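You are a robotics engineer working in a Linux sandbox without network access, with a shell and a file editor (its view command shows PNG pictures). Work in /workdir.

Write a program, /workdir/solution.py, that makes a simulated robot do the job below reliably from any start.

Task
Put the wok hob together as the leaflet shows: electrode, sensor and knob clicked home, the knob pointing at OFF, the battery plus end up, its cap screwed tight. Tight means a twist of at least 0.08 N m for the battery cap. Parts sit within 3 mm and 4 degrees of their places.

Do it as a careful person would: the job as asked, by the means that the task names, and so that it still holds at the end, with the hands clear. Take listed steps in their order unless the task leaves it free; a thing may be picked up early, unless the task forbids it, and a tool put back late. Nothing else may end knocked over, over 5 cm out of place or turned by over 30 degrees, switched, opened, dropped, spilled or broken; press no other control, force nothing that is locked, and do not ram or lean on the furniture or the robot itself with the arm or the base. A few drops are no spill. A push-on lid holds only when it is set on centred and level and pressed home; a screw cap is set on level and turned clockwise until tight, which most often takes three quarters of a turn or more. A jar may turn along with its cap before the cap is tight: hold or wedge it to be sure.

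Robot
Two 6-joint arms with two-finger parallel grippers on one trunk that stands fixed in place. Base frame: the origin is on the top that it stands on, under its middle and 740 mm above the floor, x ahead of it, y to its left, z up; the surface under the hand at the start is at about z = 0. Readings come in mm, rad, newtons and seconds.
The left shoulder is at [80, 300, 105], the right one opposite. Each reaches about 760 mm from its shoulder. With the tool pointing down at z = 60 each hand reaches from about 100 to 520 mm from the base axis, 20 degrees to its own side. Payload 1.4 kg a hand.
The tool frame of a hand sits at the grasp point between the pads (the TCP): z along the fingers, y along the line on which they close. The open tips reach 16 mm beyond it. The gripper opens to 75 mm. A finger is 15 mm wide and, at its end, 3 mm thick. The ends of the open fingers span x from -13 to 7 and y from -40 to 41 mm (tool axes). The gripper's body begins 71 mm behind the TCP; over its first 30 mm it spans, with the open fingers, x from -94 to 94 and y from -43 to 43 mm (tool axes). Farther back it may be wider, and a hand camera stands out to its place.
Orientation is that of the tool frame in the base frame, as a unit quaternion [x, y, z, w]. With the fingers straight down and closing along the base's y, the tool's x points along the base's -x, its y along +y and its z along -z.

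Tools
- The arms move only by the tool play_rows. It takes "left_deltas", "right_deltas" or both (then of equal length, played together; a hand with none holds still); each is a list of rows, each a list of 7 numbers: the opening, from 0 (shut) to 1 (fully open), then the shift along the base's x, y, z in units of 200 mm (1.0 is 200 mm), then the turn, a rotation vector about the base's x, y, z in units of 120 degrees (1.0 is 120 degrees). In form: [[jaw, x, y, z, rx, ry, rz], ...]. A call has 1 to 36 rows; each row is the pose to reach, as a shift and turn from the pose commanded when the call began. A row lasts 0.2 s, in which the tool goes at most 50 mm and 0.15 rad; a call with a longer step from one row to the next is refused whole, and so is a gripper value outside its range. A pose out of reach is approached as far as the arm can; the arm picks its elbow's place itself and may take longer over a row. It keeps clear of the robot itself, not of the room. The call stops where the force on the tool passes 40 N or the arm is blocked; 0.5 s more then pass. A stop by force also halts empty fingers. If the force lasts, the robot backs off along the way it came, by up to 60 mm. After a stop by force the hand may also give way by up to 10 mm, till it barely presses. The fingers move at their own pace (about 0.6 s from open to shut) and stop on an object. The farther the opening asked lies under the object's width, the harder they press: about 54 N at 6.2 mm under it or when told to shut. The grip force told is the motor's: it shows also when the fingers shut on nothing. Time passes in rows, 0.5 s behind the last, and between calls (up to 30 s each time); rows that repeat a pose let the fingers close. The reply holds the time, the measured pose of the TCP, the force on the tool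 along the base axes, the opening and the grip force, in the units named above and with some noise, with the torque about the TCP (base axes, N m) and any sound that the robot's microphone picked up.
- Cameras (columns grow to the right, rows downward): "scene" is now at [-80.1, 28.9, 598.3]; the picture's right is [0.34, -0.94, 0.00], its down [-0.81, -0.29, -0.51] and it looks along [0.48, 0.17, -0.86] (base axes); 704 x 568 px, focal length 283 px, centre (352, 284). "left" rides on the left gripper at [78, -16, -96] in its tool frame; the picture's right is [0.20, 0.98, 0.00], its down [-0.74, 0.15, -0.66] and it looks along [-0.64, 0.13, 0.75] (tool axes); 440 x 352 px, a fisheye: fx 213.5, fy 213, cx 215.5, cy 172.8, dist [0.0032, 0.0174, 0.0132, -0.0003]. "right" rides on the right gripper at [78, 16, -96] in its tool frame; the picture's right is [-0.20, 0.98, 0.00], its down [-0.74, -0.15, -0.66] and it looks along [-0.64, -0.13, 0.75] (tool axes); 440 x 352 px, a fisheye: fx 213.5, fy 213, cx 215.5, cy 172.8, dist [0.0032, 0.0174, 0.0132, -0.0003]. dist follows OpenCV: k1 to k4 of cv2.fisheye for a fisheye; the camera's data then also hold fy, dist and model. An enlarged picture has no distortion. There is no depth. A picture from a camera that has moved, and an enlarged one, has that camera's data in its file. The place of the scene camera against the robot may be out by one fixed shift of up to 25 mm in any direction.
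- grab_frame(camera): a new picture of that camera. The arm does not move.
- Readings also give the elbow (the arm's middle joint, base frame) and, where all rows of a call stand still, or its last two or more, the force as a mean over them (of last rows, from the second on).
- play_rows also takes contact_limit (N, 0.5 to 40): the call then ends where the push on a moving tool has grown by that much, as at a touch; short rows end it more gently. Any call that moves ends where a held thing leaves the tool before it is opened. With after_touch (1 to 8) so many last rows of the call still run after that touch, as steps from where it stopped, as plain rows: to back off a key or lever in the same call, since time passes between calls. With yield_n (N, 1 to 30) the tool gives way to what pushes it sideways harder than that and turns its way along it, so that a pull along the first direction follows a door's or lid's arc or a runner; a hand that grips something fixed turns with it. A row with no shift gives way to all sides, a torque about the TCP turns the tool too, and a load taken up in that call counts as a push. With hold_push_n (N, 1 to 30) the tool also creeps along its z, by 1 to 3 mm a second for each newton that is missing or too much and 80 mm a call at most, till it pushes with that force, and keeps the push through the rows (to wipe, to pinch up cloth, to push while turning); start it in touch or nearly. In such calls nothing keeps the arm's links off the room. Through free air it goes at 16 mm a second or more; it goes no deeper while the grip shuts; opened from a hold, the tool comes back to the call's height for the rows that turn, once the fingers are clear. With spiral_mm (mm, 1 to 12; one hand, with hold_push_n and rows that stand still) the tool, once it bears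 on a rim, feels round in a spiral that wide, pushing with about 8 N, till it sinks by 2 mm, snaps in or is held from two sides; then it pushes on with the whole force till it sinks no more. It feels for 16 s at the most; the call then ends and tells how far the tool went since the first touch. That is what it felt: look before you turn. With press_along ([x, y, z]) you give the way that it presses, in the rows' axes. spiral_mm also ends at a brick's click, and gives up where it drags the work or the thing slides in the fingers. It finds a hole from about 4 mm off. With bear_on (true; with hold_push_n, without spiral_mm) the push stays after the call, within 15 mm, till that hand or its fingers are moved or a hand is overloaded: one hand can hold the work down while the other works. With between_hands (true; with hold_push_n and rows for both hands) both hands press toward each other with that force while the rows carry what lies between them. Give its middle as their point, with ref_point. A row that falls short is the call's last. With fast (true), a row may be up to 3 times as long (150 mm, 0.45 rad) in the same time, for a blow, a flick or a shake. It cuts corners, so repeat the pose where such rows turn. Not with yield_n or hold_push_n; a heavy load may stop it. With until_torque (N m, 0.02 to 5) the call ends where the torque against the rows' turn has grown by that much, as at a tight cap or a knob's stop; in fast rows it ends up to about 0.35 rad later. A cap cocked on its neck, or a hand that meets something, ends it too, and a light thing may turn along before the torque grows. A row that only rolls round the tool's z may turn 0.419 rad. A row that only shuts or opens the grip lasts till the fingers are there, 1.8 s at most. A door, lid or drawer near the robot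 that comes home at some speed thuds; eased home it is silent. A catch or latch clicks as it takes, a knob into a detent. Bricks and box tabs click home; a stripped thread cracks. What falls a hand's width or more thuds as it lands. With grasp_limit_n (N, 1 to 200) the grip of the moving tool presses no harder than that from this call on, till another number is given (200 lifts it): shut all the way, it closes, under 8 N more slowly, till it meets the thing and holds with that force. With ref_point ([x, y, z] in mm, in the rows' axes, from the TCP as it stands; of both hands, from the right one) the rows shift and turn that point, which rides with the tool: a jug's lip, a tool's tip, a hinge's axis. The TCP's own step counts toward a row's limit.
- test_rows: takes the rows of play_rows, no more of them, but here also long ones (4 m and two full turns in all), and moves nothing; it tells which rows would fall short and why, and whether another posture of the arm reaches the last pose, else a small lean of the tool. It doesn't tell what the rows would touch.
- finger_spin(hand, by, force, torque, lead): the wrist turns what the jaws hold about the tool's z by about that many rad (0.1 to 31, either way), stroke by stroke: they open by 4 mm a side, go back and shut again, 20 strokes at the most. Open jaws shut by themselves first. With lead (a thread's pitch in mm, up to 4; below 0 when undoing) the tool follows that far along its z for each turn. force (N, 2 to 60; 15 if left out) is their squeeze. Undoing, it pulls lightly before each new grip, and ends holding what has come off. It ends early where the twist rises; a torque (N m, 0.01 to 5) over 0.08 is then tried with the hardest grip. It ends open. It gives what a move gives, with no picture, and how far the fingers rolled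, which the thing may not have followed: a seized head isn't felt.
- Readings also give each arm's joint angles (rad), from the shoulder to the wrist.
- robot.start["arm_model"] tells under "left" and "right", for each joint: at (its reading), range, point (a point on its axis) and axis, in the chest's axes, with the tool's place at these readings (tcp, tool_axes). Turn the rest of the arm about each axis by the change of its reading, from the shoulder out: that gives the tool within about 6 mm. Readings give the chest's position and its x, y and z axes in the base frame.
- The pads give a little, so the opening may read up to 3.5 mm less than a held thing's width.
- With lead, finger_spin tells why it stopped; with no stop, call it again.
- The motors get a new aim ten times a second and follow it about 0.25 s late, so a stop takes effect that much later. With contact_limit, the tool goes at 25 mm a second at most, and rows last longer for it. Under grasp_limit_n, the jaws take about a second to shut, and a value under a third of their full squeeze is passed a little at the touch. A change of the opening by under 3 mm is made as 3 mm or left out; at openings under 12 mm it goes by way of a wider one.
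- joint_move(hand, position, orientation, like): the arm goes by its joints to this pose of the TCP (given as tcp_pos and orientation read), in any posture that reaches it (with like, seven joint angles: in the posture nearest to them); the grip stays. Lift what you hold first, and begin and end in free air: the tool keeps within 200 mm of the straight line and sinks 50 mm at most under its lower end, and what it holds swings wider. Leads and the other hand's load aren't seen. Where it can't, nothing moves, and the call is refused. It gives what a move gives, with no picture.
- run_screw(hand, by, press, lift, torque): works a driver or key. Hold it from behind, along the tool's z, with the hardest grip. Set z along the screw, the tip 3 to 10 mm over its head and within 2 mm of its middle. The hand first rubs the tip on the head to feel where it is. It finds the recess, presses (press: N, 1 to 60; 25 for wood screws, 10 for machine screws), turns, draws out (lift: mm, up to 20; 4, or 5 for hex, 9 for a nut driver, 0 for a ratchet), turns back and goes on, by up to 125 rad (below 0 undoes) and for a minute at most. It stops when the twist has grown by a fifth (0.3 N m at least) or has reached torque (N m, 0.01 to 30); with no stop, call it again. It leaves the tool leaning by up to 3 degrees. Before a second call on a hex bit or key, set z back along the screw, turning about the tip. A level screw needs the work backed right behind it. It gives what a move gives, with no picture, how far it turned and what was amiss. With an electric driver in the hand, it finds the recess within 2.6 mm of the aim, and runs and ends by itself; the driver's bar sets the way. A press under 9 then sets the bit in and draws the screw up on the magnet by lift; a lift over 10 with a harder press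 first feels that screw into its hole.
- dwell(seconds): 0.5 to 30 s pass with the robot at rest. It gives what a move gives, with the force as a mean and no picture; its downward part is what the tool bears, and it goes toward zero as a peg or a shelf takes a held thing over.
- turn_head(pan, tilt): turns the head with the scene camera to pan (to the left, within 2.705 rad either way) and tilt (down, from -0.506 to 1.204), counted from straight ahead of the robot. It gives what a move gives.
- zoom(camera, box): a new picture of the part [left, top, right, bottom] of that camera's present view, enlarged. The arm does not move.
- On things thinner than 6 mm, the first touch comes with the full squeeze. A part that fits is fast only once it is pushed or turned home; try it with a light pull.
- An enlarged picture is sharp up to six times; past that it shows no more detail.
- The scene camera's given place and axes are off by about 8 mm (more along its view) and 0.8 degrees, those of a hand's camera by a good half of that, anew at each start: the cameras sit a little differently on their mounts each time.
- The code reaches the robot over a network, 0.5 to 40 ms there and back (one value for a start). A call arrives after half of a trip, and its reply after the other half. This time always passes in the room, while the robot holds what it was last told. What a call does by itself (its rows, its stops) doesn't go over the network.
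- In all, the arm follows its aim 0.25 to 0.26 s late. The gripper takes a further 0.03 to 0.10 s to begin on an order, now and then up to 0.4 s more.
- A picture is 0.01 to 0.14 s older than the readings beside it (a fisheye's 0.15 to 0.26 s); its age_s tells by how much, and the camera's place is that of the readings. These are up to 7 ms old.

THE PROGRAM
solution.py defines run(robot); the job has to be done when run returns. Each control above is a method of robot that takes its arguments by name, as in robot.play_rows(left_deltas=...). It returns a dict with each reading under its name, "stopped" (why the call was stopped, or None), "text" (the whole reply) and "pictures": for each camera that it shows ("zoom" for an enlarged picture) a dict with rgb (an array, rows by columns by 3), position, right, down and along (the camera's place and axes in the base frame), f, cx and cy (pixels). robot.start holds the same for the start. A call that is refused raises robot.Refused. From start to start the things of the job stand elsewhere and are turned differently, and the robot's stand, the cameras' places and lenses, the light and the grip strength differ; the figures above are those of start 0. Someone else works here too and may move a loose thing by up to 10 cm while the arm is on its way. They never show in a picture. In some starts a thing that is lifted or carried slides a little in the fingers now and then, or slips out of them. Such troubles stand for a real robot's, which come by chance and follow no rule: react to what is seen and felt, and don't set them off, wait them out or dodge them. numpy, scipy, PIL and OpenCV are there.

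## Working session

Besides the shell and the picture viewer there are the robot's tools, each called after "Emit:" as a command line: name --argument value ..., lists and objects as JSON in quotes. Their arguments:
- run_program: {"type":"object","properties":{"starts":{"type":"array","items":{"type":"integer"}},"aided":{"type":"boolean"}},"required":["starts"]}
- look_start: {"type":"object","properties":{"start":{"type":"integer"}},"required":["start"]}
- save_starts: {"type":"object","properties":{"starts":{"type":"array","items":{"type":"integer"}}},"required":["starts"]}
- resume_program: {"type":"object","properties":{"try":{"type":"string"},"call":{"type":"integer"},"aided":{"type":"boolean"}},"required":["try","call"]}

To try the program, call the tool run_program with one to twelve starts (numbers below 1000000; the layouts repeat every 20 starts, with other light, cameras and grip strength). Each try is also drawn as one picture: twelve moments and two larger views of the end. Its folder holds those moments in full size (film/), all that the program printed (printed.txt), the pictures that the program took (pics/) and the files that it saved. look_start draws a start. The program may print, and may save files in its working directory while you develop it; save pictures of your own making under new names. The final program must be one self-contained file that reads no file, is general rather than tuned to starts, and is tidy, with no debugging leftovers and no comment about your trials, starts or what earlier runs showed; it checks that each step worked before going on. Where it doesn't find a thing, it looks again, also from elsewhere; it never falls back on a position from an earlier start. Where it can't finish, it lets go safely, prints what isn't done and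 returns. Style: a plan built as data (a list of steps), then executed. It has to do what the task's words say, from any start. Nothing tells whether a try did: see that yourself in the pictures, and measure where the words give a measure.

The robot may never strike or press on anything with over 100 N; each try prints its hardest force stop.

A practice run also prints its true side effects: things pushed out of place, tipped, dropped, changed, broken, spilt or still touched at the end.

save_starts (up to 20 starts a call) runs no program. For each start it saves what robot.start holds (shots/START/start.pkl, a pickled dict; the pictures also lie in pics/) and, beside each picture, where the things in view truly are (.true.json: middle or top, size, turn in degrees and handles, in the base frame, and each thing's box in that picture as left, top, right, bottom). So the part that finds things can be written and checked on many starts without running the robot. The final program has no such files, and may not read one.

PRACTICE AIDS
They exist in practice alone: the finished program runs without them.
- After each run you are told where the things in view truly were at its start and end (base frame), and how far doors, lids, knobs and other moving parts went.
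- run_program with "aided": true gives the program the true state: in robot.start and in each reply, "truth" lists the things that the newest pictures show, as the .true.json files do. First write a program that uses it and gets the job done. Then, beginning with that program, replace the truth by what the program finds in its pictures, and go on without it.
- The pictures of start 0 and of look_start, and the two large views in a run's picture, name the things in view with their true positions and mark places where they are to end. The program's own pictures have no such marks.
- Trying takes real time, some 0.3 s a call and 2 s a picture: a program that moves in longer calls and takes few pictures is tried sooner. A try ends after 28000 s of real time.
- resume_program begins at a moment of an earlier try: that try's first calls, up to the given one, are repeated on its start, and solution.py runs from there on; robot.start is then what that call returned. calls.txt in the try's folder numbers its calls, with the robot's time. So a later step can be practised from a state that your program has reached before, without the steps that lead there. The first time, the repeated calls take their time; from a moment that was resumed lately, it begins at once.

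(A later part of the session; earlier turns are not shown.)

Emit:
run_program --starts '[121,131,140,141,142,143,144,145,146,147,148,149]'

```text
start 121: the program ran to its end; ended at 1154 s after 1188 calls; force stops 0; side effects: none; picture: runs/041_start121/film.png
truly, at the start (base frame, mm): burner head middle [464.0, -75.0, 32.0], turned -90.0 degrees; flame ring middle [464.0, -208.0, 19.0], turned -90.0 degrees; ring cover middle [336.0, -208.0, 19.0], turned -90.0 degrees; inner flame crown middle [340.0, -117.0, 23.0], turned 85.0 degrees; inner flame cover middle [189.0, -202.0, 8.0], turned -135.0 degrees; wok stand middle [420.0, 385.0, 49.0], turned -90.0 degrees; knob collar middle [263.0, 412.0, 17.0], turned 40.0 degrees; hob battery middle [163.0, -264.0, 25.0], turned 12.0 degrees; spark electrode middle [158.0, -74.0, 6.0], turned 154.0 degrees; flame sensor middle [172.0, -147.0, 7.0], turned 170.0 degrees; hob knob middle [185.0, 272.0, 13.0], turned 61.0 degrees; battery cap middle [251.0, 501.0, 25.0], turned 83.0 degrees; orange t-shirt middle [368.0, -378.0, 36.0], its own corners (two of the hem, then the upper outer ends) [[372.0, -457.0, 5.0], [364.0, -385.0, 5.0], [466.0, -329.0, 5.0], [291.0, -433.0, 5.0]], the middle of its top edge [391.0, -294.0, 9.0], 21% lying open; washing basket middle [377.0, -381.0, 40.0], turned 0.0 degrees; wok hob case middle [372.0, 130.0, 53.0], turned -90.0 degrees; wok hob work board middle [372.0, 130.0, 13.0], turned -90.0 degrees
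truly, at the end (base frame, mm): burner head middle [407.0, 130.0, 100.0], turned -75.0 degrees; flame ring middle [408.0, 131.0, 105.0], turned -16.0 degrees; ring cover middle [408.0, 130.0, 113.0], turned -31.0 degrees; inner flame crown middle [407.0, 131.0, 121.0], turned 102.0 degrees; inner flame cover middle [407.0, 131.0, 133.0], turned -79.0 degrees; wok stand middle [405.0, 130.0, 109.0], turned -180.0 degrees; knob collar middle [272.0, 55.0, 77.0], turned -81.0 degrees; spark electrode middle [361.0, 174.0, 97.0], turned -67.0 degrees; flame sensor middle [361.0, 86.0, 98.0], turned -75.0 degrees; hob knob middle [272.0, 55.0, 95.0], turned -90.0 degrees; battery cap middle [272.0, 205.0, 85.0], turned -7.0 degrees; orange t-shirt middle [368.0, -378.0, 36.0], its own corners (two of the hem, then the upper outer ends) [[372.0, -457.0, 5.0], [364.0, -385.0, 5.0], [466.0, -329.0, 5.0], [291.0, -433.0, 5.0]], the middle of its top edge [391.0, -294.0, 9.0], 21% lying open; washing basket middle [377.0, -381.0, 40.0], turned 0.0 degrees; gas rail leaflet middle [641.0, 365.0, 133.0], turned -90.0 degrees; wok hob case middle [372.0, 130.0, 53.0], turned -90.0 degrees; light switch rocker middle [735.0, -400.0, 583.0], turned to 7.0 degrees (shut -7.0, open 7.0)
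truly, parts that move: light switch rocker turns from -7 (shut) to 7 (open) degrees: 7 at the start, 7 to 7 on the way, 7 at the end
electrode: the electrode keeps sliding in the fingers
flame ring: the left arm was halted: stopped in row 5 (left hand): the held thing left the tool; the commanded pose is now the measured one
crown cover: the crown cover is not where it was
battery: the battery is not between the pads
The hob is assembled.

start 131: the program ran to its end; ended at 943 s after 1005 calls; force stops 0; side effects: none; picture: runs/041_start131/film.png
truly, at the start (base frame, mm): burner head middle [464.0, 25.0, 32.0], turned -90.0 degrees; flame ring middle [464.0, -108.0, 19.0], turned -90.0 degrees; ring cover middle [323.0, -92.0, 19.0], turned -18.0 degrees; inner flame crown middle [371.0, 21.0, 23.0], turned 141.0 degrees; inner flame cover middle [158.0, -62.0, 8.0], turned 108.0 degrees; wok stand middle [420.0, 485.0, 49.0], turned -90.0 degrees; knob collar middle [317.0, 635.0, 14.0], turned 33.0 degrees; hob battery middle [175.0, -148.0, 25.0], turned -69.0 degrees; spark electrode middle [206.0, 58.0, 6.0], turned 159.0 degrees; flame sensor middle [203.0, -115.0, 10.0], turned -164.0 degrees; battery cap middle [197.0, 529.0, 13.0], turned -67.0 degrees; orange t-shirt middle [368.0, -278.0, 36.0], its own corners (two of the hem, then the upper outer ends) [[372.0, -357.0, 5.0], [364.0, -285.0, 5.0], [466.0, -229.0, 5.0], [291.0, -333.0, 5.0]], the middle of its top edge [391.0, -194.0, 9.0], 21% lying open; wok hob case middle [372.0, 230.0, 53.0], turned -90.0 degrees; washing basket middle [377.0, -281.0, 40.0], turned 0.0 degrees; wok hob work board middle [372.0, 230.0, 13.0], turned -90.0 degrees; gas rail leaflet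 middle [641.0, 465.0, 133.0], turned -90.0 degrees
truly, at the end (base frame, mm): burner head middle [407.0, 230.0, 100.0], turned -65.0 degrees; flame ring middle [406.0, 230.0, 105.0], turned -42.0 degrees; ring cover middle [406.0, 230.0, 113.0], turned 33.0 degrees; inner flame crown middle [407.0, 230.0, 121.0], turned 155.0 degrees; inner flame cover middle [407.0, 229.0, 133.0], turned -177.0 degrees; wok stand middle [406.0, 230.0, 109.0], turned 180.0 degrees; knob collar middle [272.0, 155.0, 77.0], turned -129.0 degrees; hob battery middle [271.0, 304.0, 67.0], turned 36.0 degrees; spark electrode middle [361.0, 274.0, 97.0], turned 149.0 degrees; flame sensor middle [361.0, 186.0, 98.0], turned -82.0 degrees; hob knob middle [272.0, 155.0, 95.0], turned -90.0 degrees; battery cap middle [272.0, 305.0, 85.0], turned -78.0 degrees; wok hob case middle [372.0, 230.0, 53.0], turned -90.0 degrees; orange t-shirt middle [368.0, -278.0, 36.0], its own corners (two of the hem, then the upper outer ends) [[372.0, -357.0, 5.0], [364.0, -285.0, 5.0], [466.0, -229.0, 5.0], [291.0, -333.0, 5.0]], the middle of its top edge [391.0, -194.0, 9.0], 21% lying open; washing basket middle [377.0, -281.0, 40.0], turned 0.0 degrees; wok hob work board middle [372.0, 230.0, 13.0], turned -90.0 degrees
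The hob is assembled.

start 140: the simulator could not run this start; take another

start 141: the simulator could not run this start; take another

start 142: the program ran to its end; ended at 1073 s after 1085 calls; force stops 0; side effects: none; picture: runs/041_start142/film.png
truly, at the start (base frame, mm): burner head middle [464.0, -125.0, 32.0], turned -90.0 degrees; flame ring middle [464.0, -258.0, 19.0], turned -90.0 degrees; ring cover middle [336.0, -258.0, 19.0], turned -90.0 degrees; inner flame crown middle [363.0, -160.0, 23.0], turned 21.0 degrees; inner flame cover middle [151.0, -257.0, 8.0], turned 7.0 degrees; wok stand middle [418.0, 444.0, 49.0], turned -180.0 degrees; knob collar middle [262.0, 340.0, 17.0], turned -90.0 degrees; hob battery middle [247.0, -285.0, 37.0], turned -90.0 degrees; spark electrode middle [279.0, -178.0, 18.0], turned -180.0 degrees; flame sensor middle [220.0, -196.0, 18.0], turned -175.0 degrees; hob knob middle [220.0, 270.0, 25.0], turned 2.0 degrees; battery cap middle [199.0, 384.0, 13.0], turned 165.0 degrees; orange t-shirt middle [368.0, -428.0, 36.0], its own corners (two of the hem, then the upper outer ends) [[372.0, -507.0, 5.0], [364.0, -435.0, 5.0], [466.0, -379.0, 5.0], [291.0, -483.0, 5.0]], the middle of its top edge [391.0, -344.0, 9.0], 21% lying open; washing basket middle [377.0, -431.0, 40.0], turned 0.0 degrees; wok hob case middle [372.0, 80.0, 53.0], turned -90.0 degrees; gas rail leaflet middle [641.0, 315.0, 133.0], turned -90.0 degrees
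truly, at the end (base frame, mm): burner head middle [407.0, 80.0, 100.0], turned -72.0 degrees; flame ring middle [406.0, 80.0, 105.0], turned -23.0 degrees; ring cover middle [408.0, 80.0, 113.0], turned -24.0 degrees; inner flame crown middle [407.0, 80.0, 121.0], turned 32.0 degrees; inner flame cover middle [407.0, 80.0, 133.0], turned 75.0 degrees; wok stand middle [407.0, 80.0, 109.0], turned 90.0 degrees; knob collar middle [272.0, 6.0, 77.0], turned -105.0 degrees; hob battery middle [271.0, 155.0, 67.0], turned 17.0 degrees; spark electrode middle [361.0, 124.0, 97.0], turned 63.0 degrees; flame sensor middle [361.0, 36.0, 98.0], turned 84.0 degrees; hob knob middle [272.0, 5.0, 95.0], turned -90.0 degrees; battery cap middle [272.0, 155.0, 85.0], turned 155.0 degrees; orange t-shirt middle [368.0, -428.0, 36.0], its own corners (two of the hem, then the upper outer ends) [[372.0, -507.0, 5.0], [364.0, -435.0, 5.0], [466.0, -379.0, 5.0], [291.0, -483.0, 5.0]], the middle of its top edge [391.0, -344.0, 9.0], 21% lying open; washing basket middle [377.0, -431.0, 40.0], turned 0.0 degrees; gas rail leaflet middle [641.0, 315.0, 133.0], turned -90.0 degrees; light switch rocker middle [735.0, -450.0, 583.0], turned to 7.0 degrees (shut -7.0, open 7.0)
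truly, parts that move: light switch rocker turns from -7 (shut) to 7 (open) degrees: 7 at the start, 7 to 7 on the way, 7 at the end
crown cover: the fingers do not get down around the crown cover
The hob is assembled.

start 143: the program ran to its end; ended at 921 s after 972 calls; force stops 0; side effects: none; picture: runs/041_start143/film.png
truly, at the start (base frame, mm): burner head middle [464.0, -75.0, 32.0], turned -90.0 degrees; flame ring middle [464.0, -208.0, 19.0], turned -90.0 degrees; ring cover middle [336.0, -208.0, 19.0], turned -90.0 degrees; inner flame crown middle [338.0, -104.0, 23.0], turned 32.0 degrees; inner flame cover middle [255.0, -58.0, 20.0], turned 57.0 degrees; wok stand middle [422.0, 364.0, 49.0], turned -2.0 degrees; knob collar middle [265.0, 419.0, 17.0], turned 47.0 degrees; hob battery middle [207.0, -232.0, 25.0], turned -142.0 degrees; spark electrode middle [198.0, -96.0, 6.0], turned -170.0 degrees; flame sensor middle [153.0, -180.0, 7.0], turned 142.0 degrees; hob knob middle [285.0, 304.0, 25.0], turned 175.0 degrees; battery cap middle [250.0, 501.0, 25.0], turned -126.0 degrees; orange t-shirt middle [368.0, -378.0, 36.0], its own corners (two of the hem, then the upper outer ends) [[372.0, -457.0, 5.0], [364.0, -385.0, 5.0], [466.0, -329.0, 5.0], [291.0, -433.0, 5.0]], the middle of its top edge [391.0, -294.0, 9.0], 21% lying open; washing basket middle [377.0, -381.0, 40.0], turned 0.0 degrees; wok hob case middle [372.0, 130.0, 53.0], turned -90.0 degrees; wok hob work board middle [372.0, 130.0, 13.0], turned -90.0 degrees
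truly, at the end (base frame, mm): burner head middle [407.0, 130.0, 100.0], turned -77.0 degrees; flame ring middle [407.0, 130.0, 105.0], turned -19.0 degrees; ring cover middle [408.0, 129.0, 113.0], turned -29.0 degrees; inner flame crown middle [407.0, 131.0, 121.0], turned 17.0 degrees; inner flame cover middle [408.0, 130.0, 133.0], turned 95.0 degrees; wok stand middle [406.0, 130.0, 109.0], turned -90.0 degrees; knob collar middle [272.0, 55.0, 77.0], turned -30.0 degrees; hob battery middle [272.0, 204.0, 67.0], turned -71.0 degrees; spark electrode middle [361.0, 174.0, 97.0], turned -127.0 degrees; flame sensor middle [361.0, 86.0, 98.0], turned -114.0 degrees; hob knob middle [272.0, 55.0, 95.0], turned -89.0 degrees; battery cap middle [272.0, 205.0, 85.0], turned 158.0 degrees; orange t-shirt middle [368.0, -378.0, 36.0], its own corners (two of the hem, then the upper outer ends) [[372.0, -457.0, 5.0], [364.0, -385.0, 5.0], [466.0, -329.0, 5.0], [291.0, -433.0, 5.0]], the middle of its top edge [391.0, -294.0, 9.0], 21% lying open; washing basket middle [377.0, -381.0, 40.0], turned 0.0 degrees; gas rail leaflet middle [641.0, 365.0, 133.0], turned -90.0 degrees; wok hob case middle [372.0, 130.0, 53.0], turned -90.0 degrees
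The hob is assembled.

start 144: the program ran to its end; ended at 1000 s after 1066 calls; force stops 0; side effects: none; picture: runs/041_start144/film.png
truly, at the start (base frame, mm): burner head middle [464.0, -75.0, 32.0], turned -90.0 degrees; flame ring middle [464.0, -208.0, 19.0], turned -90.0 degrees; ring cover middle [336.0, -208.0, 19.0], turned -90.0 degrees; inner flame crown middle [361.0, -67.0, 23.0], turned -78.0 degrees; inner flame cover middle [277.0, -86.0, 20.0], turned -111.0 degrees; wok stand middle [420.0, 385.0, 49.0], turned -90.0 degrees; knob collar middle [342.0, 539.0, 13.0], turned -131.0 degrees; hob battery middle [176.0, -262.0, 25.0], turned 139.0 degrees; spark electrode middle [184.0, -114.0, 6.0], turned -117.0 degrees; flame sensor middle [222.0, -150.0, 18.0], turned 5.0 degrees; hob knob middle [162.0, 293.0, 13.0], turned 20.0 degrees; battery cap middle [177.0, 433.0, 13.0], turned -96.0 degrees; orange t-shirt middle [368.0, -378.0, 36.0], its own corners (two of the hem, then the upper outer ends) [[372.0, -457.0, 5.0], [364.0, -385.0, 5.0], [466.0, -329.0, 5.0], [291.0, -433.0, 5.0]], the middle of its top edge [391.0, -294.0, 9.0], 21% lying open; washing basket middle [377.0, -381.0, 40.0], turned 0.0 degrees; wok hob case middle [372.0, 130.0, 53.0], turned -90.0 degrees; wok hob work board middle [372.0, 130.0, 13.0], turned -90.0 degrees
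truly, at the end (base frame, mm): burner head middle [407.0, 130.0, 100.0], turned -73.0 degrees; flame ring middle [407.0, 130.0, 105.0], turned -15.0 degrees; ring cover middle [409.0, 129.0, 113.0], turned -64.0 degrees; inner flame crown middle [407.0, 130.0, 121.0], turned -64.0 degrees; inner flame cover middle [408.0, 130.0, 133.0], turned -141.0 degrees; wok stand middle [407.0, 131.0, 109.0], turned -180.0 degrees; knob collar middle [272.0, 55.0, 77.0], turned 98.0 degrees; spark electrode middle [361.0, 174.0, 97.0], turned 114.0 degrees; flame sensor middle [361.0, 86.0, 98.0], turned -102.0 degrees; hob knob middle [272.0, 55.0, 95.0], turned -90.0 degrees; battery cap middle [272.0, 205.0, 85.0], turned -117.0 degrees; orange t-shirt middle [368.0, -378.0, 36.0], its own corners (two of the hem, then the upper outer ends) [[372.0, -457.0, 5.0], [364.0, -385.0, 5.0], [466.0, -329.0, 5.0], [291.0, -433.0, 5.0]], the middle of its top edge [391.0, -294.0, 9.0], 21% lying open; washing basket middle [377.0, -381.0, 40.0], turned 0.0 degrees; gas rail leaflet middle [641.0, 365.0, 133.0], turned -90.0 degrees; wok hob case middle [372.0, 130.0, 53.0], turned -90.0 degrees; light switch rocker middle [735.0, -400.0, 583.0], turned to 7.0 degrees (shut -7.0, open 7.0)
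truly, parts that move: light switch rocker turns from -7 (shut) to 7 (open) degrees: 7 at the start, 7 to 7 on the way, 7 at the end
The hob is assembled.

start 145: the program ran to its end; ended at 951 s after 1024 calls; force stops 0; side effects: none; picture: runs/041_start145/film.png
truly, at the start (base frame, mm): burner head middle [456.0, -65.0, 32.0], turned -169.0 degrees; flame ring middle [464.0, -208.0, 19.0], turned -90.0 degrees; ring cover middle [337.0, -188.0, 19.0], turned -86.0 degrees; inner flame crown middle [362.0, -89.0, 23.0], turned -95.0 degrees; inner flame cover middle [195.0, -221.0, 8.0], turned -5.0 degrees; wok stand middle [410.0, 406.0, 49.0], turned 14.0 degrees; knob collar middle [262.0, 390.0, 17.0], turned -90.0 degrees; hob battery middle [247.0, -235.0, 37.0], turned -90.0 degrees; spark electrode middle [267.0, -54.0, 18.0], turned 131.0 degrees; flame sensor middle [201.0, -174.0, 6.0], turned 177.0 degrees; hob knob middle [186.0, 258.0, 13.0], turned -63.0 degrees; battery cap middle [196.0, 507.0, 13.0], turned 47.0 degrees; orange t-shirt middle [368.0, -378.0, 36.0], its own corners (two of the hem, then the upper outer ends) [[372.0, -457.0, 5.0], [364.0, -385.0, 5.0], [466.0, -329.0, 5.0], [291.0, -433.0, 5.0]], the middle of its top edge [391.0, -294.0, 9.0], 21% lying open; washing basket middle [377.0, -381.0, 40.0], turned 0.0 degrees; wok hob case middle [372.0, 130.0, 53.0], turned -90.0 degrees; wok hob work board middle [372.0, 130.0, 13.0], turned -90.0 degrees
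truly, at the end (base frame, mm): burner head middle [407.0, 130.0, 100.0], turned -155.0 degrees; flame ring middle [408.0, 130.0, 105.0], turned -10.0 degrees; ring cover middle [408.0, 130.0, 113.0], turned -29.0 degrees; inner flame crown middle [408.0, 130.0, 121.0], turned -100.0 degrees; inner flame cover middle [407.0, 131.0, 133.0], turned -9.0 degrees; wok stand middle [407.0, 130.0, 109.0], turned -90.0 degrees; knob collar middle [273.0, 55.0, 77.0], turned -166.0 degrees; hob battery middle [272.0, 205.0, 67.0], turned -15.0 degrees; spark electrode middle [361.0, 174.0, 97.0], turned 77.0 degrees; flame sensor middle [361.0, 86.0, 98.0], turned 7.0 degrees; hob knob middle [272.0, 55.0, 95.0], turned -90.0 degrees; battery cap middle [272.0, 205.0, 85.0], turned 14.0 degrees; orange t-shirt middle [368.0, -378.0, 36.0], its own corners (two of the hem, then the upper outer ends) [[372.0, -457.0, 5.0], [364.0, -385.0, 5.0], [466.0, -329.0, 5.0], [291.0, -433.0, 5.0]], the middle of its top edge [391.0, -294.0, 9.0], 21% lying open; washing basket middle [377.0, -381.0, 40.0], turned 0.0 degrees; light switch rocker middle [735.0, -400.0, 583.0], turned to 7.0 degrees (shut -7.0, open 7.0); wok hob case middle [372.0, 130.0, 53.0], turned -90.0 degrees
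truly, parts that move: light switch rocker turns from -7 (shut) to 7 (open) degrees: 7 at the start, 7 to 7 on the way, 7 at the end
The hob is assembled.

start 146: the program ran to its end; ended at 1119 s after 1091 calls; force stops 0; side effects: none; picture: runs/041_start146/film.png
truly, at the start (base frame, mm): burner head middle [464.0, -75.0, 32.0], turned -90.0 degrees; flame ring middle [464.0, -208.0, 19.0], turned -90.0 degrees; ring cover middle [336.0, -208.0, 19.0], turned -90.0 degrees; inner flame crown middle [337.0, -72.0, 23.0], turned 93.0 degrees; inner flame cover middle [166.0, -89.0, 8.0], turned 84.0 degrees; wok stand middle [420.0, 385.0, 49.0], turned -90.0 degrees; knob collar middle [262.0, 390.0, 17.0], turned -90.0 degrees; hob battery middle [165.0, -269.0, 25.0], turned -116.0 degrees; spark electrode middle [233.0, -84.0, 18.0], turned -126.0 degrees; flame sensor middle [185.0, -220.0, 7.0], turned -156.0 degrees; hob knob middle [181.0, 286.0, 13.0], turned -39.0 degrees; battery cap middle [254.0, 560.0, 15.0], turned 173.0 degrees; orange t-shirt middle [368.0, -378.0, 36.0], its own corners (two of the hem, then the upper outer ends) [[372.0, -457.0, 5.0], [364.0, -385.0, 5.0], [466.0, -329.0, 5.0], [291.0, -433.0, 5.0]], the middle of its top edge [391.0, -294.0, 9.0], 21% lying open; washing basket middle [377.0, -381.0, 40.0], turned 0.0 degrees; wok hob case middle [372.0, 130.0, 53.0], turned -90.0 degrees; wok hob work board middle [372.0, 130.0, 13.0], turned -90.0 degrees
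truly, at the end (base frame, mm): burner head middle [407.0, 130.0, 100.0], turned -82.0 degrees; flame ring middle [408.0, 131.0, 105.0], turned -13.0 degrees; ring cover middle [408.0, 130.0, 113.0], turned -26.0 degrees; inner flame crown middle [407.0, 131.0, 121.0], turned 108.0 degrees; inner flame cover middle [406.0, 131.0, 133.0], turned 132.0 degrees; wok stand middle [407.0, 129.0, 109.0], turned -180.0 degrees; knob collar middle [272.0, 55.0, 77.0], turned -180.0 degrees; spark electrode middle [361.0, 174.0, 97.0], turned -78.0 degrees; flame sensor middle [361.0, 86.0, 98.0], turned -27.0 degrees; hob knob middle [272.0, 55.0, 95.0], turned -89.0 degrees; battery cap middle [272.0, 205.0, 85.0], turned 162.0 degrees; orange t-shirt middle [368.0, -378.0, 36.0], its own corners (two of the hem, then the upper outer ends) [[372.0, -457.0, 5.0], [364.0, -385.0, 5.0], [466.0, -329.0, 5.0], [291.0, -433.0, 5.0]], the middle of its top edge [391.0, -294.0, 9.0], 21% lying open; washing basket middle [377.0, -381.0, 40.0], turned 0.0 degrees; gas rail leaflet middle [641.0, 365.0, 133.0], turned -90.0 degrees; wok hob case middle [372.0, 130.0, 53.0], turned -90.0 degrees; light switch rocker middle [735.0, -400.0, 583.0], turned to 7.0 degrees (shut -7.0, open 7.0)
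truly, parts that move: light switch rocker turns from -7 (shut) to 7 (open) degrees: 7 at the start, 7 to 7 on the way, 7 at the end
The hob is assembled.

start 147: the program ran to its end; ended at 869 s after 919 calls; force stops 0; side effects: none; picture: runs/041_start147/film.png
truly, at the start (base frame, mm): burner head middle [464.0, -175.0, 32.0], turned -90.0 degrees; flame ring middle [464.0, -308.0, 19.0], turned -90.0 degrees; ring cover middle [336.0, -308.0, 19.0], turned -90.0 degrees; inner flame crown middle [374.0, -181.0, 23.0], turned -157.0 degrees; inner flame cover middle [184.0, -324.0, 8.0], turned -162.0 degrees; wok stand middle [420.0, 285.0, 49.0], turned -90.0 degrees; knob collar middle [275.0, 296.0, 17.0], turned 156.0 degrees; hob battery middle [247.0, -335.0, 37.0], turned -90.0 degrees; spark electrode middle [192.0, -204.0, 6.0], turned -171.0 degrees; flame sensor middle [247.0, -280.0, 36.0], turned -90.0 degrees; hob knob middle [156.0, 208.0, 13.0], turned -19.0 degrees; battery cap middle [232.0, 372.0, 25.0], turned -169.0 degrees; orange t-shirt middle [368.0, -478.0, 36.0], its own corners (two of the hem, then the upper outer ends) [[372.0, -557.0, 5.0], [364.0, -485.0, 5.0], [466.0, -429.0, 5.0], [291.0, -533.0, 5.0]], the middle of its top edge [391.0, -394.0, 9.0], 21% lying open; washing basket middle [377.0, -481.0, 40.0], turned 0.0 degrees; gas rail leaflet middle [641.0, 265.0, 133.0], turned -90.0 degrees; wok hob leaflet middle [646.0, -214.0, 133.0], turned -89.0 degrees
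truly, at the end (base frame, mm): burner head middle [407.0, 30.0, 100.0], turned -57.0 degrees; flame ring middle [407.0, 30.0, 105.0], turned -36.0 degrees; ring cover middle [408.0, 29.0, 113.0], turned -24.0 degrees; inner flame crown middle [407.0, 30.0, 121.0], turned -129.0 degrees; inner flame cover middle [407.0, 30.0, 133.0], turned -131.0 degrees; wok stand middle [408.0, 30.0, 109.0], turned -90.0 degrees; knob collar middle [272.0, -45.0, 77.0], turned 69.0 degrees; hob battery middle [271.0, 104.0, 67.0], turned 29.0 degrees; spark electrode middle [361.0, 74.0, 97.0], turned 65.0 degrees; flame sensor middle [361.0, -14.0, 98.0], turned -17.0 degrees; hob knob middle [272.0, -45.0, 95.0], turned -89.0 degrees; battery cap middle [272.0, 105.0, 85.0], turned 88.0 degrees; orange t-shirt middle [368.0, -478.0, 36.0], its own corners (two of the hem, then the upper outer ends) [[372.0, -557.0, 5.0], [364.0, -485.0, 5.0], [466.0, -429.0, 5.0], [291.0, -533.0, 5.0]], the middle of its top edge [391.0, -394.0, 9.0], 21% lying open; washing basket middle [377.0, -481.0, 40.0], turned 0.0 degrees; checked tea towel middle [405.0, 570.0, 21.0], its own corners [[261.0, 570.0, 1.0], [417.0, 506.0, 1.0], [503.0, 634.0, 1.0], [368.0, 613.0, 4.0]], 22% lying open; gas rail leaflet middle [641.0, 265.0, 133.0], turned -90.0 degrees
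knob: the knob is not where it was
knob: the knob is not where it was
The hob is assembled.

start 148: the program ran to its end; ended at 1078 s after 1052 calls; force stops 0; side effects: none; picture: runs/041_start148/film.png
truly, at the start (base frame, mm): burner head middle [464.0, -75.0, 32.0], turned -90.0 degrees; flame ring middle [464.0, -208.0, 19.0], turned -90.0 degrees; ring cover middle [336.0, -208.0, 19.0], turned -90.0 degrees; inner flame crown middle [170.0, -20.0, 11.0], turned 143.0 degrees; inner flame cover middle [239.0, -77.0, 20.0], turned -169.0 degrees; wok stand middle [420.0, 385.0, 49.0], turned -90.0 degrees; knob collar middle [370.0, 528.0, 17.0], turned -176.0 degrees; hob battery middle [170.0, -255.0, 25.0], turned -124.0 degrees; spark electrode middle [283.0, -73.0, 18.0], turned 179.0 degrees; flame sensor middle [217.0, -171.0, 18.0], turned -25.0 degrees; hob knob middle [218.0, 295.0, 25.0], turned -42.0 degrees; battery cap middle [198.0, 447.0, 13.0], turned -27.0 degrees; orange t-shirt middle [368.0, -378.0, 36.0], its own corners (two of the hem, then the upper outer ends) [[372.0, -457.0, 5.0], [364.0, -385.0, 5.0], [466.0, -329.0, 5.0], [291.0, -433.0, 5.0]], the middle of its top edge [391.0, -294.0, 9.0], 21% lying open; washing basket middle [377.0, -381.0, 40.0], turned 0.0 degrees; wok hob case middle [372.0, 130.0, 53.0], turned -90.0 degrees; wok hob work board middle [372.0, 130.0, 13.0], turned -90.0 degrees
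truly, at the end (base frame, mm): burner head middle [407.0, 130.0, 100.0], turned -82.0 degrees; flame ring middle [408.0, 131.0, 105.0], turned -18.0 degrees; ring cover middle [408.0, 130.0, 113.0], turned -34.0 degrees; inner flame crown middle [407.0, 130.0, 121.0], turned -140.0 degrees; inner flame cover middle [407.0, 131.0, 133.0], turned -128.0 degrees; wok stand middle [408.0, 129.0, 109.0], turned -180.0 degrees; knob collar middle [271.0, 55.0, 77.0], turned 120.0 degrees; hob battery middle [272.0, 205.0, 67.0], turned -61.0 degrees; spark electrode middle [361.0, 174.0, 97.0], turned 129.0 degrees; flame sensor middle [361.0, 86.0, 98.0], turned -112.0 degrees; hob knob middle [272.0, 55.0, 95.0], turned -89.0 degrees; battery cap middle [272.0, 205.0, 85.0], turned -59.0 degrees; orange t-shirt middle [368.0, -378.0, 36.0], its own corners (two of the hem, then the upper outer ends) [[372.0, -457.0, 5.0], [364.0, -385.0, 5.0], [466.0, -329.0, 5.0], [291.0, -433.0, 5.0]], the middle of its top edge [391.0, -294.0, 9.0], 21% lying open; washing basket middle [377.0, -381.0, 40.0], turned 0.0 degrees; wok hob case middle [372.0, 130.0, 53.0], turned -90.0 degrees; gas rail leaflet middle [641.0, 365.0, 133.0], turned -90.0 degrees
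The hob is assembled.

start 149: the program ran to its end; ended at 993 s after 1017 calls; force stops 0; side effects: none; picture: runs/041_start149/film.png
truly, at the start (base frame, mm): burner head middle [455.0, -174.0, 32.0], turned -168.0 degrees; flame ring middle [464.0, -308.0, 19.0], turned -90.0 degrees; ring cover middle [336.0, -308.0, 19.0], turned -90.0 degrees; inner flame crown middle [341.0, -215.0, 23.0], turned -149.0 degrees; inner flame cover middle [176.0, -318.0, 8.0], turned -84.0 degrees; wok stand middle [420.0, 285.0, 49.0], turned -90.0 degrees; knob collar middle [349.0, 425.0, 17.0], turned 40.0 degrees; hob battery middle [247.0, -335.0, 37.0], turned -90.0 degrees; spark electrode middle [166.0, -158.0, 6.0], turned -136.0 degrees; flame sensor middle [152.0, -237.0, 7.0], turned 128.0 degrees; hob knob middle [155.0, 179.0, 13.0], turned 139.0 degrees; battery cap middle [243.0, 318.0, 25.0], turned 151.0 degrees; orange t-shirt middle [368.0, -478.0, 36.0], its own corners (two of the hem, then the upper outer ends) [[372.0, -557.0, 5.0], [364.0, -485.0, 5.0], [466.0, -429.0, 5.0], [291.0, -533.0, 5.0]], the middle of its top edge [391.0, -394.0, 9.0], 21% lying open; washing basket middle [377.0, -481.0, 40.0], turned 0.0 degrees; gas rail leaflet middle [641.0, 265.0, 133.0], turned -90.0 degrees; wok hob leaflet middle [645.0, -197.0, 133.0], turned -89.0 degrees
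truly, at the end (base frame, mm): burner head middle [407.0, 30.0, 100.0], turned -148.0 degrees; flame ring middle [407.0, 30.0, 105.0], turned -41.0 degrees; ring cover middle [407.0, 28.0, 113.0], turned -16.0 degrees; inner flame crown middle [406.0, 30.0, 121.0], turned -107.0 degrees; inner flame cover middle [406.0, 30.0, 133.0], turned 158.0 degrees; wok stand middle [408.0, 29.0, 109.0], turned -90.0 degrees; knob collar middle [272.0, -45.0, 77.0], turned -43.0 degrees; hob battery middle [272.0, 105.0, 67.0], turned 17.0 degrees; spark electrode middle [361.0, 74.0, 97.0], turned -158.0 degrees; flame sensor middle [361.0, -14.0, 98.0], turned -120.0 degrees; hob knob middle [272.0, -45.0, 95.0], turned -90.0 degrees; battery cap middle [272.0, 105.0, 85.0], turned 65.0 degrees; orange t-shirt middle [368.0, -478.0, 36.0], its own corners (two of the hem, then the upper outer ends) [[372.0, -557.0, 5.0], [364.0, -485.0, 5.0], [466.0, -429.0, 5.0], [291.0, -533.0, 5.0]], the middle of its top edge [391.0, -394.0, 9.0], 21% lying open; washing basket middle [377.0, -481.0, 40.0], turned 0.0 degrees; checked tea towel middle [405.0, 570.0, 21.0], its own corners [[261.0, 570.0, 1.0], [417.0, 506.0, 1.0], [503.0, 634.0, 1.0], [368.0, 613.0, 4.0]], 22% lying open; gas rail leaflet middle [641.0, 265.0, 133.0], turned -90.0 degrees
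battery: the battery is not between the pads
The hob is assembled.
```

```bash
cd /workdir/runs; ls -la 041_start140 041_start141 2>&1 | head -20; tail -3 041_start140/notes.txt 041_start141/notes.txt 2>&1 | cut -c1-200; free -m; grep -E "LACK|TROUBLE|GONE|STALL|SLID|squeeze|SHOVE" 041_*/notes.txt | cut -c1-190; grep -h -E "PUT (battery |collar)" 041_*/notes.txt | grep -v cap
```

```text
041_start140:
total 280
drwxr-xr-x   4 agent agent   4096 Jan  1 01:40 .
drwxr-xr-x 156 agent agent   4096 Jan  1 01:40 ..
drwxr-xr-x   2 agent agent  40960 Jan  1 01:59 .link
-rw-r--r--   1 agent agent  65960 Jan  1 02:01 notes.txt
drwxr-xr-x   2 agent agent  20480 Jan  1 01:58 pics
-rw-r--r--   1 agent agent     49 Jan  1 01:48 printed.txt
-rw-r--r--   1 agent agent 132867 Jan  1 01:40 solution.py

041_start141:
total 272
drwxr-xr-x   4 agent agent   4096 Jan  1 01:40 .
drwxr-xr-x 156 agent agent   4096 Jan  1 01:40 ..
drwxr-xr-x   2 agent agent  36864 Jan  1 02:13 .link
-rw-r--r--   1 agent agent  57475 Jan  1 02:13 notes.txt
drwxr-xr-x   2 agent agent  20480 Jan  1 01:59 pics
-rw-r--r--   1 agent agent     99 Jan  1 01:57 printed.txt
-rw-r--r--   1 agent agent 132867 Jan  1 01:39 solution.py
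tail: option used in invalid context -- 3
               total        used        free      shared  buff/cache   available
Mem:            3984         386        2873          13         970        3597
Swap:              0           0           0
041_start121/notes.txt:[171s c106 v62] SLID [ 1.11  0.75 -0.2 ] [ 8.98 -6.12 -0.04]
041_start121/notes.txt:[206s c111 v65] SLID [-0.37 -0.05 -0.86] [-8.61  5.75  0.  ]
041_start121/notes.txt:[273s c155 v79] TROUBLE the electrode keeps sliding in the fingers
041_start121/notes.txt:[603s c406 v161] SLID [ 2.86 -2.03 -1.78] [ 0.18 -0.21 -0.03]
041_start121/notes.txt:[652s c447 v173] TROUBLE the left arm was halted: stopped in row 5 (left hand): the held thing left the tool; the commanded pose is now the measured one
041_start121/notes.txt:[853s c618 v231] TROUBLE the crown cover is not where it was
041_start121/notes.txt:[1141s c857 v313] TROUBLE the battery is not between the pads
041_start131/notes.txt:[160s c95 v69] squeeze left 12.40 0.67
041_start131/notes.txt:[161s c95 v69] squeeze left 35 0.27
041_start131/notes.txt:[163s c95 v69] squeeze right 12.40 0.37
041_start131/notes.txt:[165s c95 v69] squeeze right 35 0.91
041_start140/notes.txt:[343s c186 v82] GONE sensor [-152.56 -309.     18.61] None
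041_start140/notes.txt:[479s c294 v116] TROUBLE the burner head is not where it was
041_start140/notes.txt:[508s c322 v129] SLID [1.35 0.05 5.38] [ 0.   -1.21 -0.06]
041_start141/notes.txt:[191s c127 v65] SLID [ 0.95  0.24 -0.15] [ 6.89 -3.58 -0.34]
041_start141/notes.txt:[218s c132 v68] SLID [ 0.05  0.48 -0.26] [-6.44  3.79 -0.  ]
041_start141/notes.txt:[278s c173 v79] TROUBLE the electrode keeps sliding in the fingers
041_start141/notes.txt:[1040s c764 v268] TROUBLE the battery is not between the pads
041_start142/notes.txt:[309s c181 v86] squeeze left 13 -0.09
041_start142/notes.txt:[310s c181 v86] squeeze right 13 -0.61
041_start142/notes.txt:[311s c181 v86] squeeze right 37 0.83
041_start142/notes.txt:[740s c527 v192] squeeze left 42 0.13
041_start142/notes.txt:[742s c527 v192] squeeze right 42 -0.34
041_start142/notes.txt:[768s c556 v198] TROUBLE the fingers do not get down around the crown cover
041_start144/notes.txt:[253s c157 v76] squeeze left 13 -0.61
041_start144/notes.txt:[254s c157 v76] squeeze left 37 0.94
041_start144/notes.txt:[255s c157 v76] squeeze right 13 -0.87
041_start144/notes.txt:[256s c157 v76] squeeze right 37 0.45
041_start144/notes.txt:[553s c415 v141] STALL [0.38 0.28 1.67]
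041_start146/notes.txt:[923s c686 v235] SLID [-5.14  0.69  4.38] [ 0.16  0.65 -0.19]
041_start146/notes.txt:[1102s c820 v277] SLID [1.2  1.21 2.84] [ 0.   -7.76 -0.03]
041_start146/notes.txt:[1137s c824 v279] SLID [-2.62 -0.59 -1.58] [-0.26  7.5   0.  ]
041_start147/notes.txt:[492s c372 v154] squeeze left 42 0.19
041_start147/notes.txt:[493s c372 v154] squeeze right 42 0.10
041_start147/notes.txt:[788s c610 v233] TROUBLE the knob is not where it was
041_start147/notes.txt:[844s c621 v242] TROUBLE the knob is not where it was
041_start148/notes.txt:[256s c150 v76] squeeze left 13 0.89
041_start148/notes.txt:[257s c150 v76] squeeze left 37 0.46
041_start148/notes.txt:[258s c150 v76] squeeze right 13 0.28
041_start148/notes.txt:[259s c150 v76] squeeze right 37 0.85
041_start148/notes.txt:[305s c170 v82] SLID [-0.4  -1.51 -0.68] [ 4.03 -7.27 -0.04]
041_start149/notes.txt:[1016s c712 v261] TROUBLE the battery is not between the pads
[1010s c763 v280] PUT collar [0.51 0.25 0.18 0.  ] None
[1098s c834 v303] PUT battery [1.53 4.25 0.55 0.  ] None
[1141s c857 v313] PUT battery [0.66 0.01 1.17 0.  ] None
[738s c569 v224] PUT collar [0.28 0.2  0.09 0.  ] None
[823s c629 v244] PUT battery [3.27 2.07 0.37 0.  ] None
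[918s c675 v235] PUT collar [0.74 0.66 0.52 0.  ] None
[976s c723 v252] PUT battery [0.86 0.73 0.99 0.  ] None
[910s c668 v238] PUT collar [0.33 0.13 0.05 0.  ] None
[1011s c742 v258] PUT battery [1.31 4.61 1.97 0.  ] None
[1040s c764 v268] PUT battery [ 0.94 -0.19  1.28  0.  ] None
[903s c656 v232] PUT collar [0.55 0.3  0.37 0.  ] None
[1005s c736 v255] PUT battery [1.21 0.63 1.09 0.  ] None
[867s c661 v233] PUT collar [0.33 0.34 0.14 0.  ] None
[942s c716 v250] PUT battery [1.   0.44 0.86 0.  ] None
[855s c674 v225] PUT collar [0.17 0.12 1.21 0.  ] None
[929s c733 v242] PUT battery [0.31 0.32 0.82 0.  ] None
[841s c676 v226] PUT collar [0.6  0.69 0.26 0.  ] None
[934s c749 v246] PUT battery [0.26 0.09 1.29 0.  ] None
[795s c602 v205] PUT collar [0.5  0.26 0.08 0.  ] None
[898s c667 v225] PUT battery [4.69 6.47 1.17 0.  ] None
[977s c737 v250] PUT battery [0.25 0.09 0.88 0.  ] None
[669s c521 v204] PUT collar [0.42 0.09 0.03 0.  ] None
[773s c603 v227] PUT battery [0.94 0.3  1.01 0.  ] None
[947s c653 v228] PUT collar [0.59 0.2  0.18 0.  ] None
[1028s c717 v251] PUT battery [0.27 0.24 0.86 0.  ] None
[905s c634 v234] PUT collar [0.63 0.53 0.16 0.  ] None
[978s c687 v251] PUT battery [4.28 3.75 0.87 0.  ] None
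[1016s c712 v261] PUT battery [0.73 0.24 1.53 0.  ] None
```

```bash
cd /workdir/runs; for s in 140 141; do tail -n 6 041_start$s/notes.txt | cut -c1-200; cat 041_start$s/printed.txt; done; dmesg 2>/dev/null | tail -5; for s in 121 131 146 149; do echo == $s; grep -m1 -B16 "PUT battery \[" 041_start$s/notes.txt | cut -c1-200; done
```

```text
[1137s c831 v288]   h 5.31 7.27 [0.21 0.46] [-0.01  0.01  0.02] [2.4, 1.0, 2.1]
[1138s c832 v288]   h 2.31 4.60 [-0.07  0.41] [ 0.03  0.1  -0.01] [0.8, -0.3, 0.0]
[1140s c833 v288]   h -0.69 3.09 [0.06 0.2 ] [ 0.    0.07 -0.02] [1.2, 0.9, 3.5]
[1142s c834 v288]   h -3.69 2.82 [0.04 0.27] [ 0.02  0.1  -0.02] [2.6, -0.9, 5.8]
[1147s c835 v288]   F 2 [ 0.19  0.42  3.24 -0.03 -0.08  0.18] [-1.3, -0.7, 3.7] [0.0, -0.01, -0.02]
[1254s c836 v288]   F 4 [ 0.   -0.15  3.34 -0.01 -0.11  0.03] [-0.8, -0.1, 3.7] [-0.05, -0.07, 0.03]
burner head: the burner head is not where it was
[1153s c814 v295] measure knob [292, 293, 294] 0.86 [175. 105.  66.] [208.2 113.2  73. ] x [-0.34 -0.32 -2.41] [ 0.25 -0.11  0.84] cam [-0.07  0.5  -0.22]
[1154s c814 v295] measure knob [292, 293, 294] 0.70 [61. 54. 40.] [100.  64.  48.] x [0.27 0.06 0.08] [ 0.26 -0.69 -0.  ] cam [-0.18  0.14 -0.02]
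[1154s c814 v295] true None [-105.66    0.9    85.72]
[1156s c816 v295] settle 1 [ 0.19  0.49 -0.04] [ 0.   -0.02 -0.11]
[1260s c818 v295] settle 1 [-0.33  0.12  0.34] [ 0.01  0.03 -0.32]
[2000s c819 v295] grip 36.80 59.90 [0.6, 0.7, 0.6]
electrode: the electrode keeps sliding in the fingers
battery: the battery is not between the pads
== 121
[1071s c818 v300]   h 20.10 21.51 [-1.13 -0.32] [-0.29  0.23 -0.03] [0.3, -0.2, 0.8]
[1073s c819 v300]   h 17.10 18.59 [-1.1  -0.32] [-0.01  0.42 -0.29] [1.0, -1.0, 0.9]
[1075s c820 v300]   h 14.10 16.30 [-1.4  -0.27] [ 0.01  0.47 -0.3 ] [1.0, -0.4, 1.1]
[1076s c821 v300]   h 11.10 13.39 [-1.12  0.28] [ 0.15  0.52 -0.48] [1.8, 0.8, 2.9]
[1078s c822 v300]   h 8.10 11.44 [-1.12 -0.  ] [ 0.08  0.52 -0.48] [1.3, -0.3, 0.3]
[1080s c823 v300]   h 5.10 8.40 [-1.06  0.21] [ 0.11  0.57 -0.45] [1.6, -0.1, 1.4]
[1081s c824 v300]   h 2.10 5.10 [-1.36 -0.32] [ 0.08  0.39 -0.17] [1.1, -1.9, 0.9]
[1083s c825 v300]   h -0.90 2.67 [-1.06  0.1 ] [ 0.09  0.46 -0.08] [2.3, -0.9, 1.1]
[1085s c826 v300]   h -3.90 -0.02 [-0.91  0.42] [ 0.18  0.53 -0.18] [1.0, 0.0, 0.6]
[1093s c831 v300] settle 0 [ 5.89 -0.96  2.48] [-0.   -1.3   0.44]
[1095s c834 v303] measure battery [300, 301, 302] 0.36 [56. 32. 10.] [176.  32.  60.] x [-0.8  -0.56  0.05] [-0.21  0.42 -0.  ] cam [ 0.7  -2.   -0.36]
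[1096s c834 v303] measure battery [300, 301, 302] 0.36 [56. 33. 10.] [176.  33.  60.] x [-1.39 -0.24  0.09] [-0.07  0.63 -0.02] cam [ 0.71 -2.02 -0.34]
[1096s c834 v303] measure battery [300, 301, 302] 0.42 [59. 33. 17.] [156.  40.  53.] x [ 1.24  0.8  -2.15] [-0.68  0.24  0.01] cam [ 0.68 -1.83 -0.43]
[1097s c834 v303] measure battery [300, 301, 302] 0.41 [43. 37. 16.] [138.  44.  47.] x [ 2.09  1.53 -1.93] [ 0.28 -2.22 -0.04] cam [ 0.61 -1.6  -0.6 ]
[1098s c834 v303] measure battery [300, 301, 302] 0.43 [59. 34. 17.] [156.  40.  53.] x [ 0.86  0.66 -2.  ] [-0.37  0.45 -0.03] cam [ 0.69 -1.85 -0.43]
[1098s c834 v303] measure battery [300, 301, 302] 0.42 [49. 37. 22.] [156.  43.  53.] x [ 1.5   1.08 -1.63] [-0.45 -1.17 -0.04] cam [ 0.65 -1.73 -0.51]
[1098s c834 v303] PUT battery [1.53 4.25 0.55 0.  ] None
== 131
[789s c610 v241]   h 26.70 28.95 [-0.02 -0.04] [-0.1   0.15  0.  ] [1.0, -0.8, -0.4]
[790s c611 v241]   h 25.20 27.89 [-0.5   0.25] [-0.14  0.29  0.12] [3.2, 1.1, 3.2]
[791s c612 v241]   h 23.70 25.60 [-0.98 -0.78] [-0.28  0.32  0.02] [1.3, -0.3, 1.3]
[793s c613 v241]   h 20.70 22.37 [-1.   -0.91] [-0.31  0.32  0.01] [-1.0, 0.8, -2.4]
[795s c614 v241]   h 17.70 21.22 [-0.98 -0.24] [-0.29  0.3   0.1 ] [0.8, 2.0, 0.4]
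[797s c615 v241]   h 14.70 17.77 [-1.03 -0.36] [-0.18  0.23 -0.03] [1.1, -0.1, 1.1]
[798s c616 v241]   h 11.70 14.80 [-1.14 -1.01] [-0.19  0.19 -0.09] [1.3, -1.1, 0.6]
[800s c617 v241]   h 8.70 11.45 [-0.91 -0.2 ] [-0.22  0.32  0.15] [2.1, 0.2, 2.1]
[802s c618 v241]   h 5.70 8.44 [-0.74 -0.56] [-0.21  0.23  0.03] [1.9, -0.5, 0.5]
[803s c619 v241]   h 2.70 5.55 [-0.71 -0.66] [-0.18  0.2  -0.01] [1.3, -0.1, 1.1]
[805s c620 v241]   h -0.30 3.04 [-0.86 -0.38] [-0.02  0.46 -0.3 ] [-1.9, 0.3, -2.4]
[806s c621 v241]   h -3.30 0.90 [-0.87  0.04] [-0.12  0.42 -0.1 ] [-0.6, 0.0, 1.2]
[812s c626 v241] settle 0 [ 5.01  1.77 -0.53] [ 0.37 -0.82  0.26]
[817s c629 v244] measure battery [241, 242, 243] 0.33 [66. 13. 19.] [194.  35.  56.] x [-0.5  -0.61  0.08] [-0.03 -0.62 -0.07] cam [ 0.38 -1.64  0.92]
[820s c629 v244] measure battery [241, 242, 243] 0.33 [65. 13. 19.] [194.  35.  56.] x [-1.13 -0.42 -0.58] [ 0.66 -1.04  0.02] cam [ 0.38 -1.62  0.92]
[823s c629 v244] measure battery [241, 242, 243] 0.87 [111.  18.  37.] [125.  19.  38.] x [ 2.15  1.28 -4.12] [-0.1  -0.36 -0.  ] cam [ 0.3  -1.44  0.82]
[823s c629 v244] PUT battery [3.27 2.07 0.37 0.  ] None
== 146
[862s c653 v222]   h 17.85 20.99 [-1.02  0.21] [ 0.06  0.54 -0.33] [1.0, 2.0, -0.1]
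[864s c654 v222]   h 14.85 19.80 [-1.16  0.28] [ 0.08  0.57 -0.33] [0.8, 0.6, 0.1]
[866s c655 v222]   h 11.85 16.92 [-1.59 -0.52] [ 0.09  0.5  -0.3 ] [-2.2, -1.8, 1.5]
[868s c656 v222]   F 2 [ 1.26 -0.16 17.34 -0.09 -0.47  0.42] [1.3, 0.3, -0.6] [0.03, -0.13, 0.01]
[871s c657 v222]   F 4 [ 0.96 -0.35 16.8  -0.04 -0.28  0.44] [2.2, -0.5, 0.4] [0.04, -0.14, -0.02]
[874s c658 v222]   F 6 [ 0.68 -0.82 16.63 -0.04 -0.2   0.34] [2.3, 0.1, 3.3] [0.04, -0.07, 0.0]
[877s c659 v222]   F 8 [ 0.7  -0.76 16.74 -0.03 -0.21  0.36] [1.7, 2.0, 4.8] [-0.02, -0.1, -0.01]
[886s c664 v222] settle 0 [ 4.32 -1.39 -0.37] [-0.15 -0.49  0.01]
[891s c667 v225] measure battery [222, 223, 224] 0.33 [53. 37. 13.] [169.  78.  58.] x [-0.16 -0.29 -0.03] [-0.44  0.56 -0.  ] cam [-0.05 -1.34 -0.16]
[893s c667 v225] measure battery [222, 223, 224] 0.27 [20. 18. 26.] [108.  51.  72.] x [-0.43  0.79 -0.86] [-1.26  0.03 -0.02] cam [-0.02 -1.28 -0.17]
[894s c667 v225] measure battery [222, 223, 224] 0.33 [54. 37. 13.] [169.  78.  58.] x [-0.59  0.02 -0.47] [-0.43  0.52 -0.  ] cam [-0.05 -1.34 -0.16]
[895s c667 v225] measure battery [222, 223, 224] 0.42 [38. 65. 21.] [154.  78.  55.] x [ 0.97  0.81 -1.16] [ 1.06 -0.49 -0.01] cam [-0.24 -1.09 -0.29]
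[895s c667 v225] measure battery [222, 223, 224] 0.33 [54. 37. 13.] [169.  78.  58.] x [-0.46  0.89  0.28] [-0.5   0.59 -0.  ] cam [-0.05 -1.35 -0.16]
[896s c667 v225] measure battery [222, 223, 224] 0.20 [25. 20. 14.] [159.  68.  66.] x [ 0.55  0.4  -0.92] [-1.84 -1.55 -0.  ] cam [-0.14 -1.27 -0.21]
[897s c667 v225] measure battery [222, 223, 224] 0.21 [25. 31. 16.] [180.  91.  71.] x [-1.08  0.01 -0.01] [-2.07 -2.1  -0.03] cam [-0.22 -1.19 -0.21]
[898s c667 v225] measure battery [222, 223, 224] 0.27 [21. 18. 26.] [108.  51.  72.] x [ 0.   -0.25 -0.72] [-1.26  0.01 -0.02] cam [-0.02 -1.28 -0.17]
[898s c667 v225] PUT battery [4.69 6.47 1.17 0.  ] None
== 149
[950s c673 v248]   h 21.62 27.51 [-0.65 -0.84] [-0.28  0.42  0.07] [3.2, 6.2, 3.1]
[954s c674 v248]   F 4 [ 0.88 -0.33 19.91 -0.84 -0.14 -0.48] [-0.7, -1.7, -0.7] [0.14, -0.07, 0.0]
[957s c675 v248]   F 3 [-0.02  0.1  12.21 -0.49  0.44 -0.03] [1.8, 1.4, -0.1] [0.06, 0.0, 0.07]
[959s c676 v248]   h 9.21 9.97 [-0.01 -0.08] [ 0.17 -0.31  0.13] [4.1, 5.3, 2.9]
[961s c677 v248]   h 6.21 6.90 [0.05 0.28] [ 0.22 -0.34  0.13] [2.0, 1.2, 0.2]
[962s c678 v248]   h 3.21 4.05 [ 0.14 -0.53] [ 0.   -0.23  0.09] [2.6, 5.5, 2.1]
[963s c679 v248]   h 0.21 0.78 [0.18 0.01] [ 0.01 -0.26  0.15] [1.4, 2.9, 1.9]
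[970s c684 v248] settle 0 [ 0.12  0.48 -0.55] [0.1  0.09 0.03]
[973s c687 v251] measure battery [248, 249, 250] 0.24 [26. 40. 19.] [178. 114.  61.] x [-0.05  0.51 -2.81] [ 0.38  0.63 -0.02] cam [-0.36 -1.75  0.71]
[974s c687 v251] measure battery [248, 249, 250] 0.31 [56. 47. 13.] [185. 116.  64.] x [-0.2   0.36 -0.49] [0.21 0.39 0.  ] cam [ 0.04 -2.48  0.25]
[975s c687 v251] measure battery [248, 249, 250] 0.57 [121.  30.  28.] [153. 103.  52.] x [-0.14  0.89 -3.29] [-0.87 -0.07  0.  ] cam [-0.06 -2.24  0.26]
[976s c687 v251] measure battery [248, 249, 250] 0.37 [31. 83. 17.] [179. 104.  61.] x [ 1.29  0.21 -1.74] [-0.86 -0.14  0.01] cam [-1.32 -1.11  0.88]
[976s c687 v251] measure battery [248, 249, 250] 0.56 [122.  29.  28.] [155. 103.  52.] x [ 0.14  1.17 -2.86] [-0.88 -0.07  0.  ] cam [-0.06 -2.23  0.25]
[977s c687 v251] measure battery [248, 249, 250] 0.55 [121.  29.  28.] [157. 103.  54.] x [ 0.12  1.09 -3.65] [-0.85 -0.28  0.03] cam [-0.08 -2.21  0.21]
[977s c687 v251] measure battery [248, 249, 250] 0.38 [31. 85. 19.] [179. 104.  61.] x [ 1.86  0.14 -2.35] [-1.42 -0.25  0.04] cam [-1.52 -1.02  0.74]
[978s c687 v251] measure battery [248, 249, 250] 0.55 [120.  29.  28.] [157. 103.  54.] x [ 0.15  1.14 -3.6 ] [-0.85 -0.29  0.03] cam [-0.08 -2.21  0.22]
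[978s c687 v251] PUT battery [4.28 3.75 0.87 0.  ] None
```

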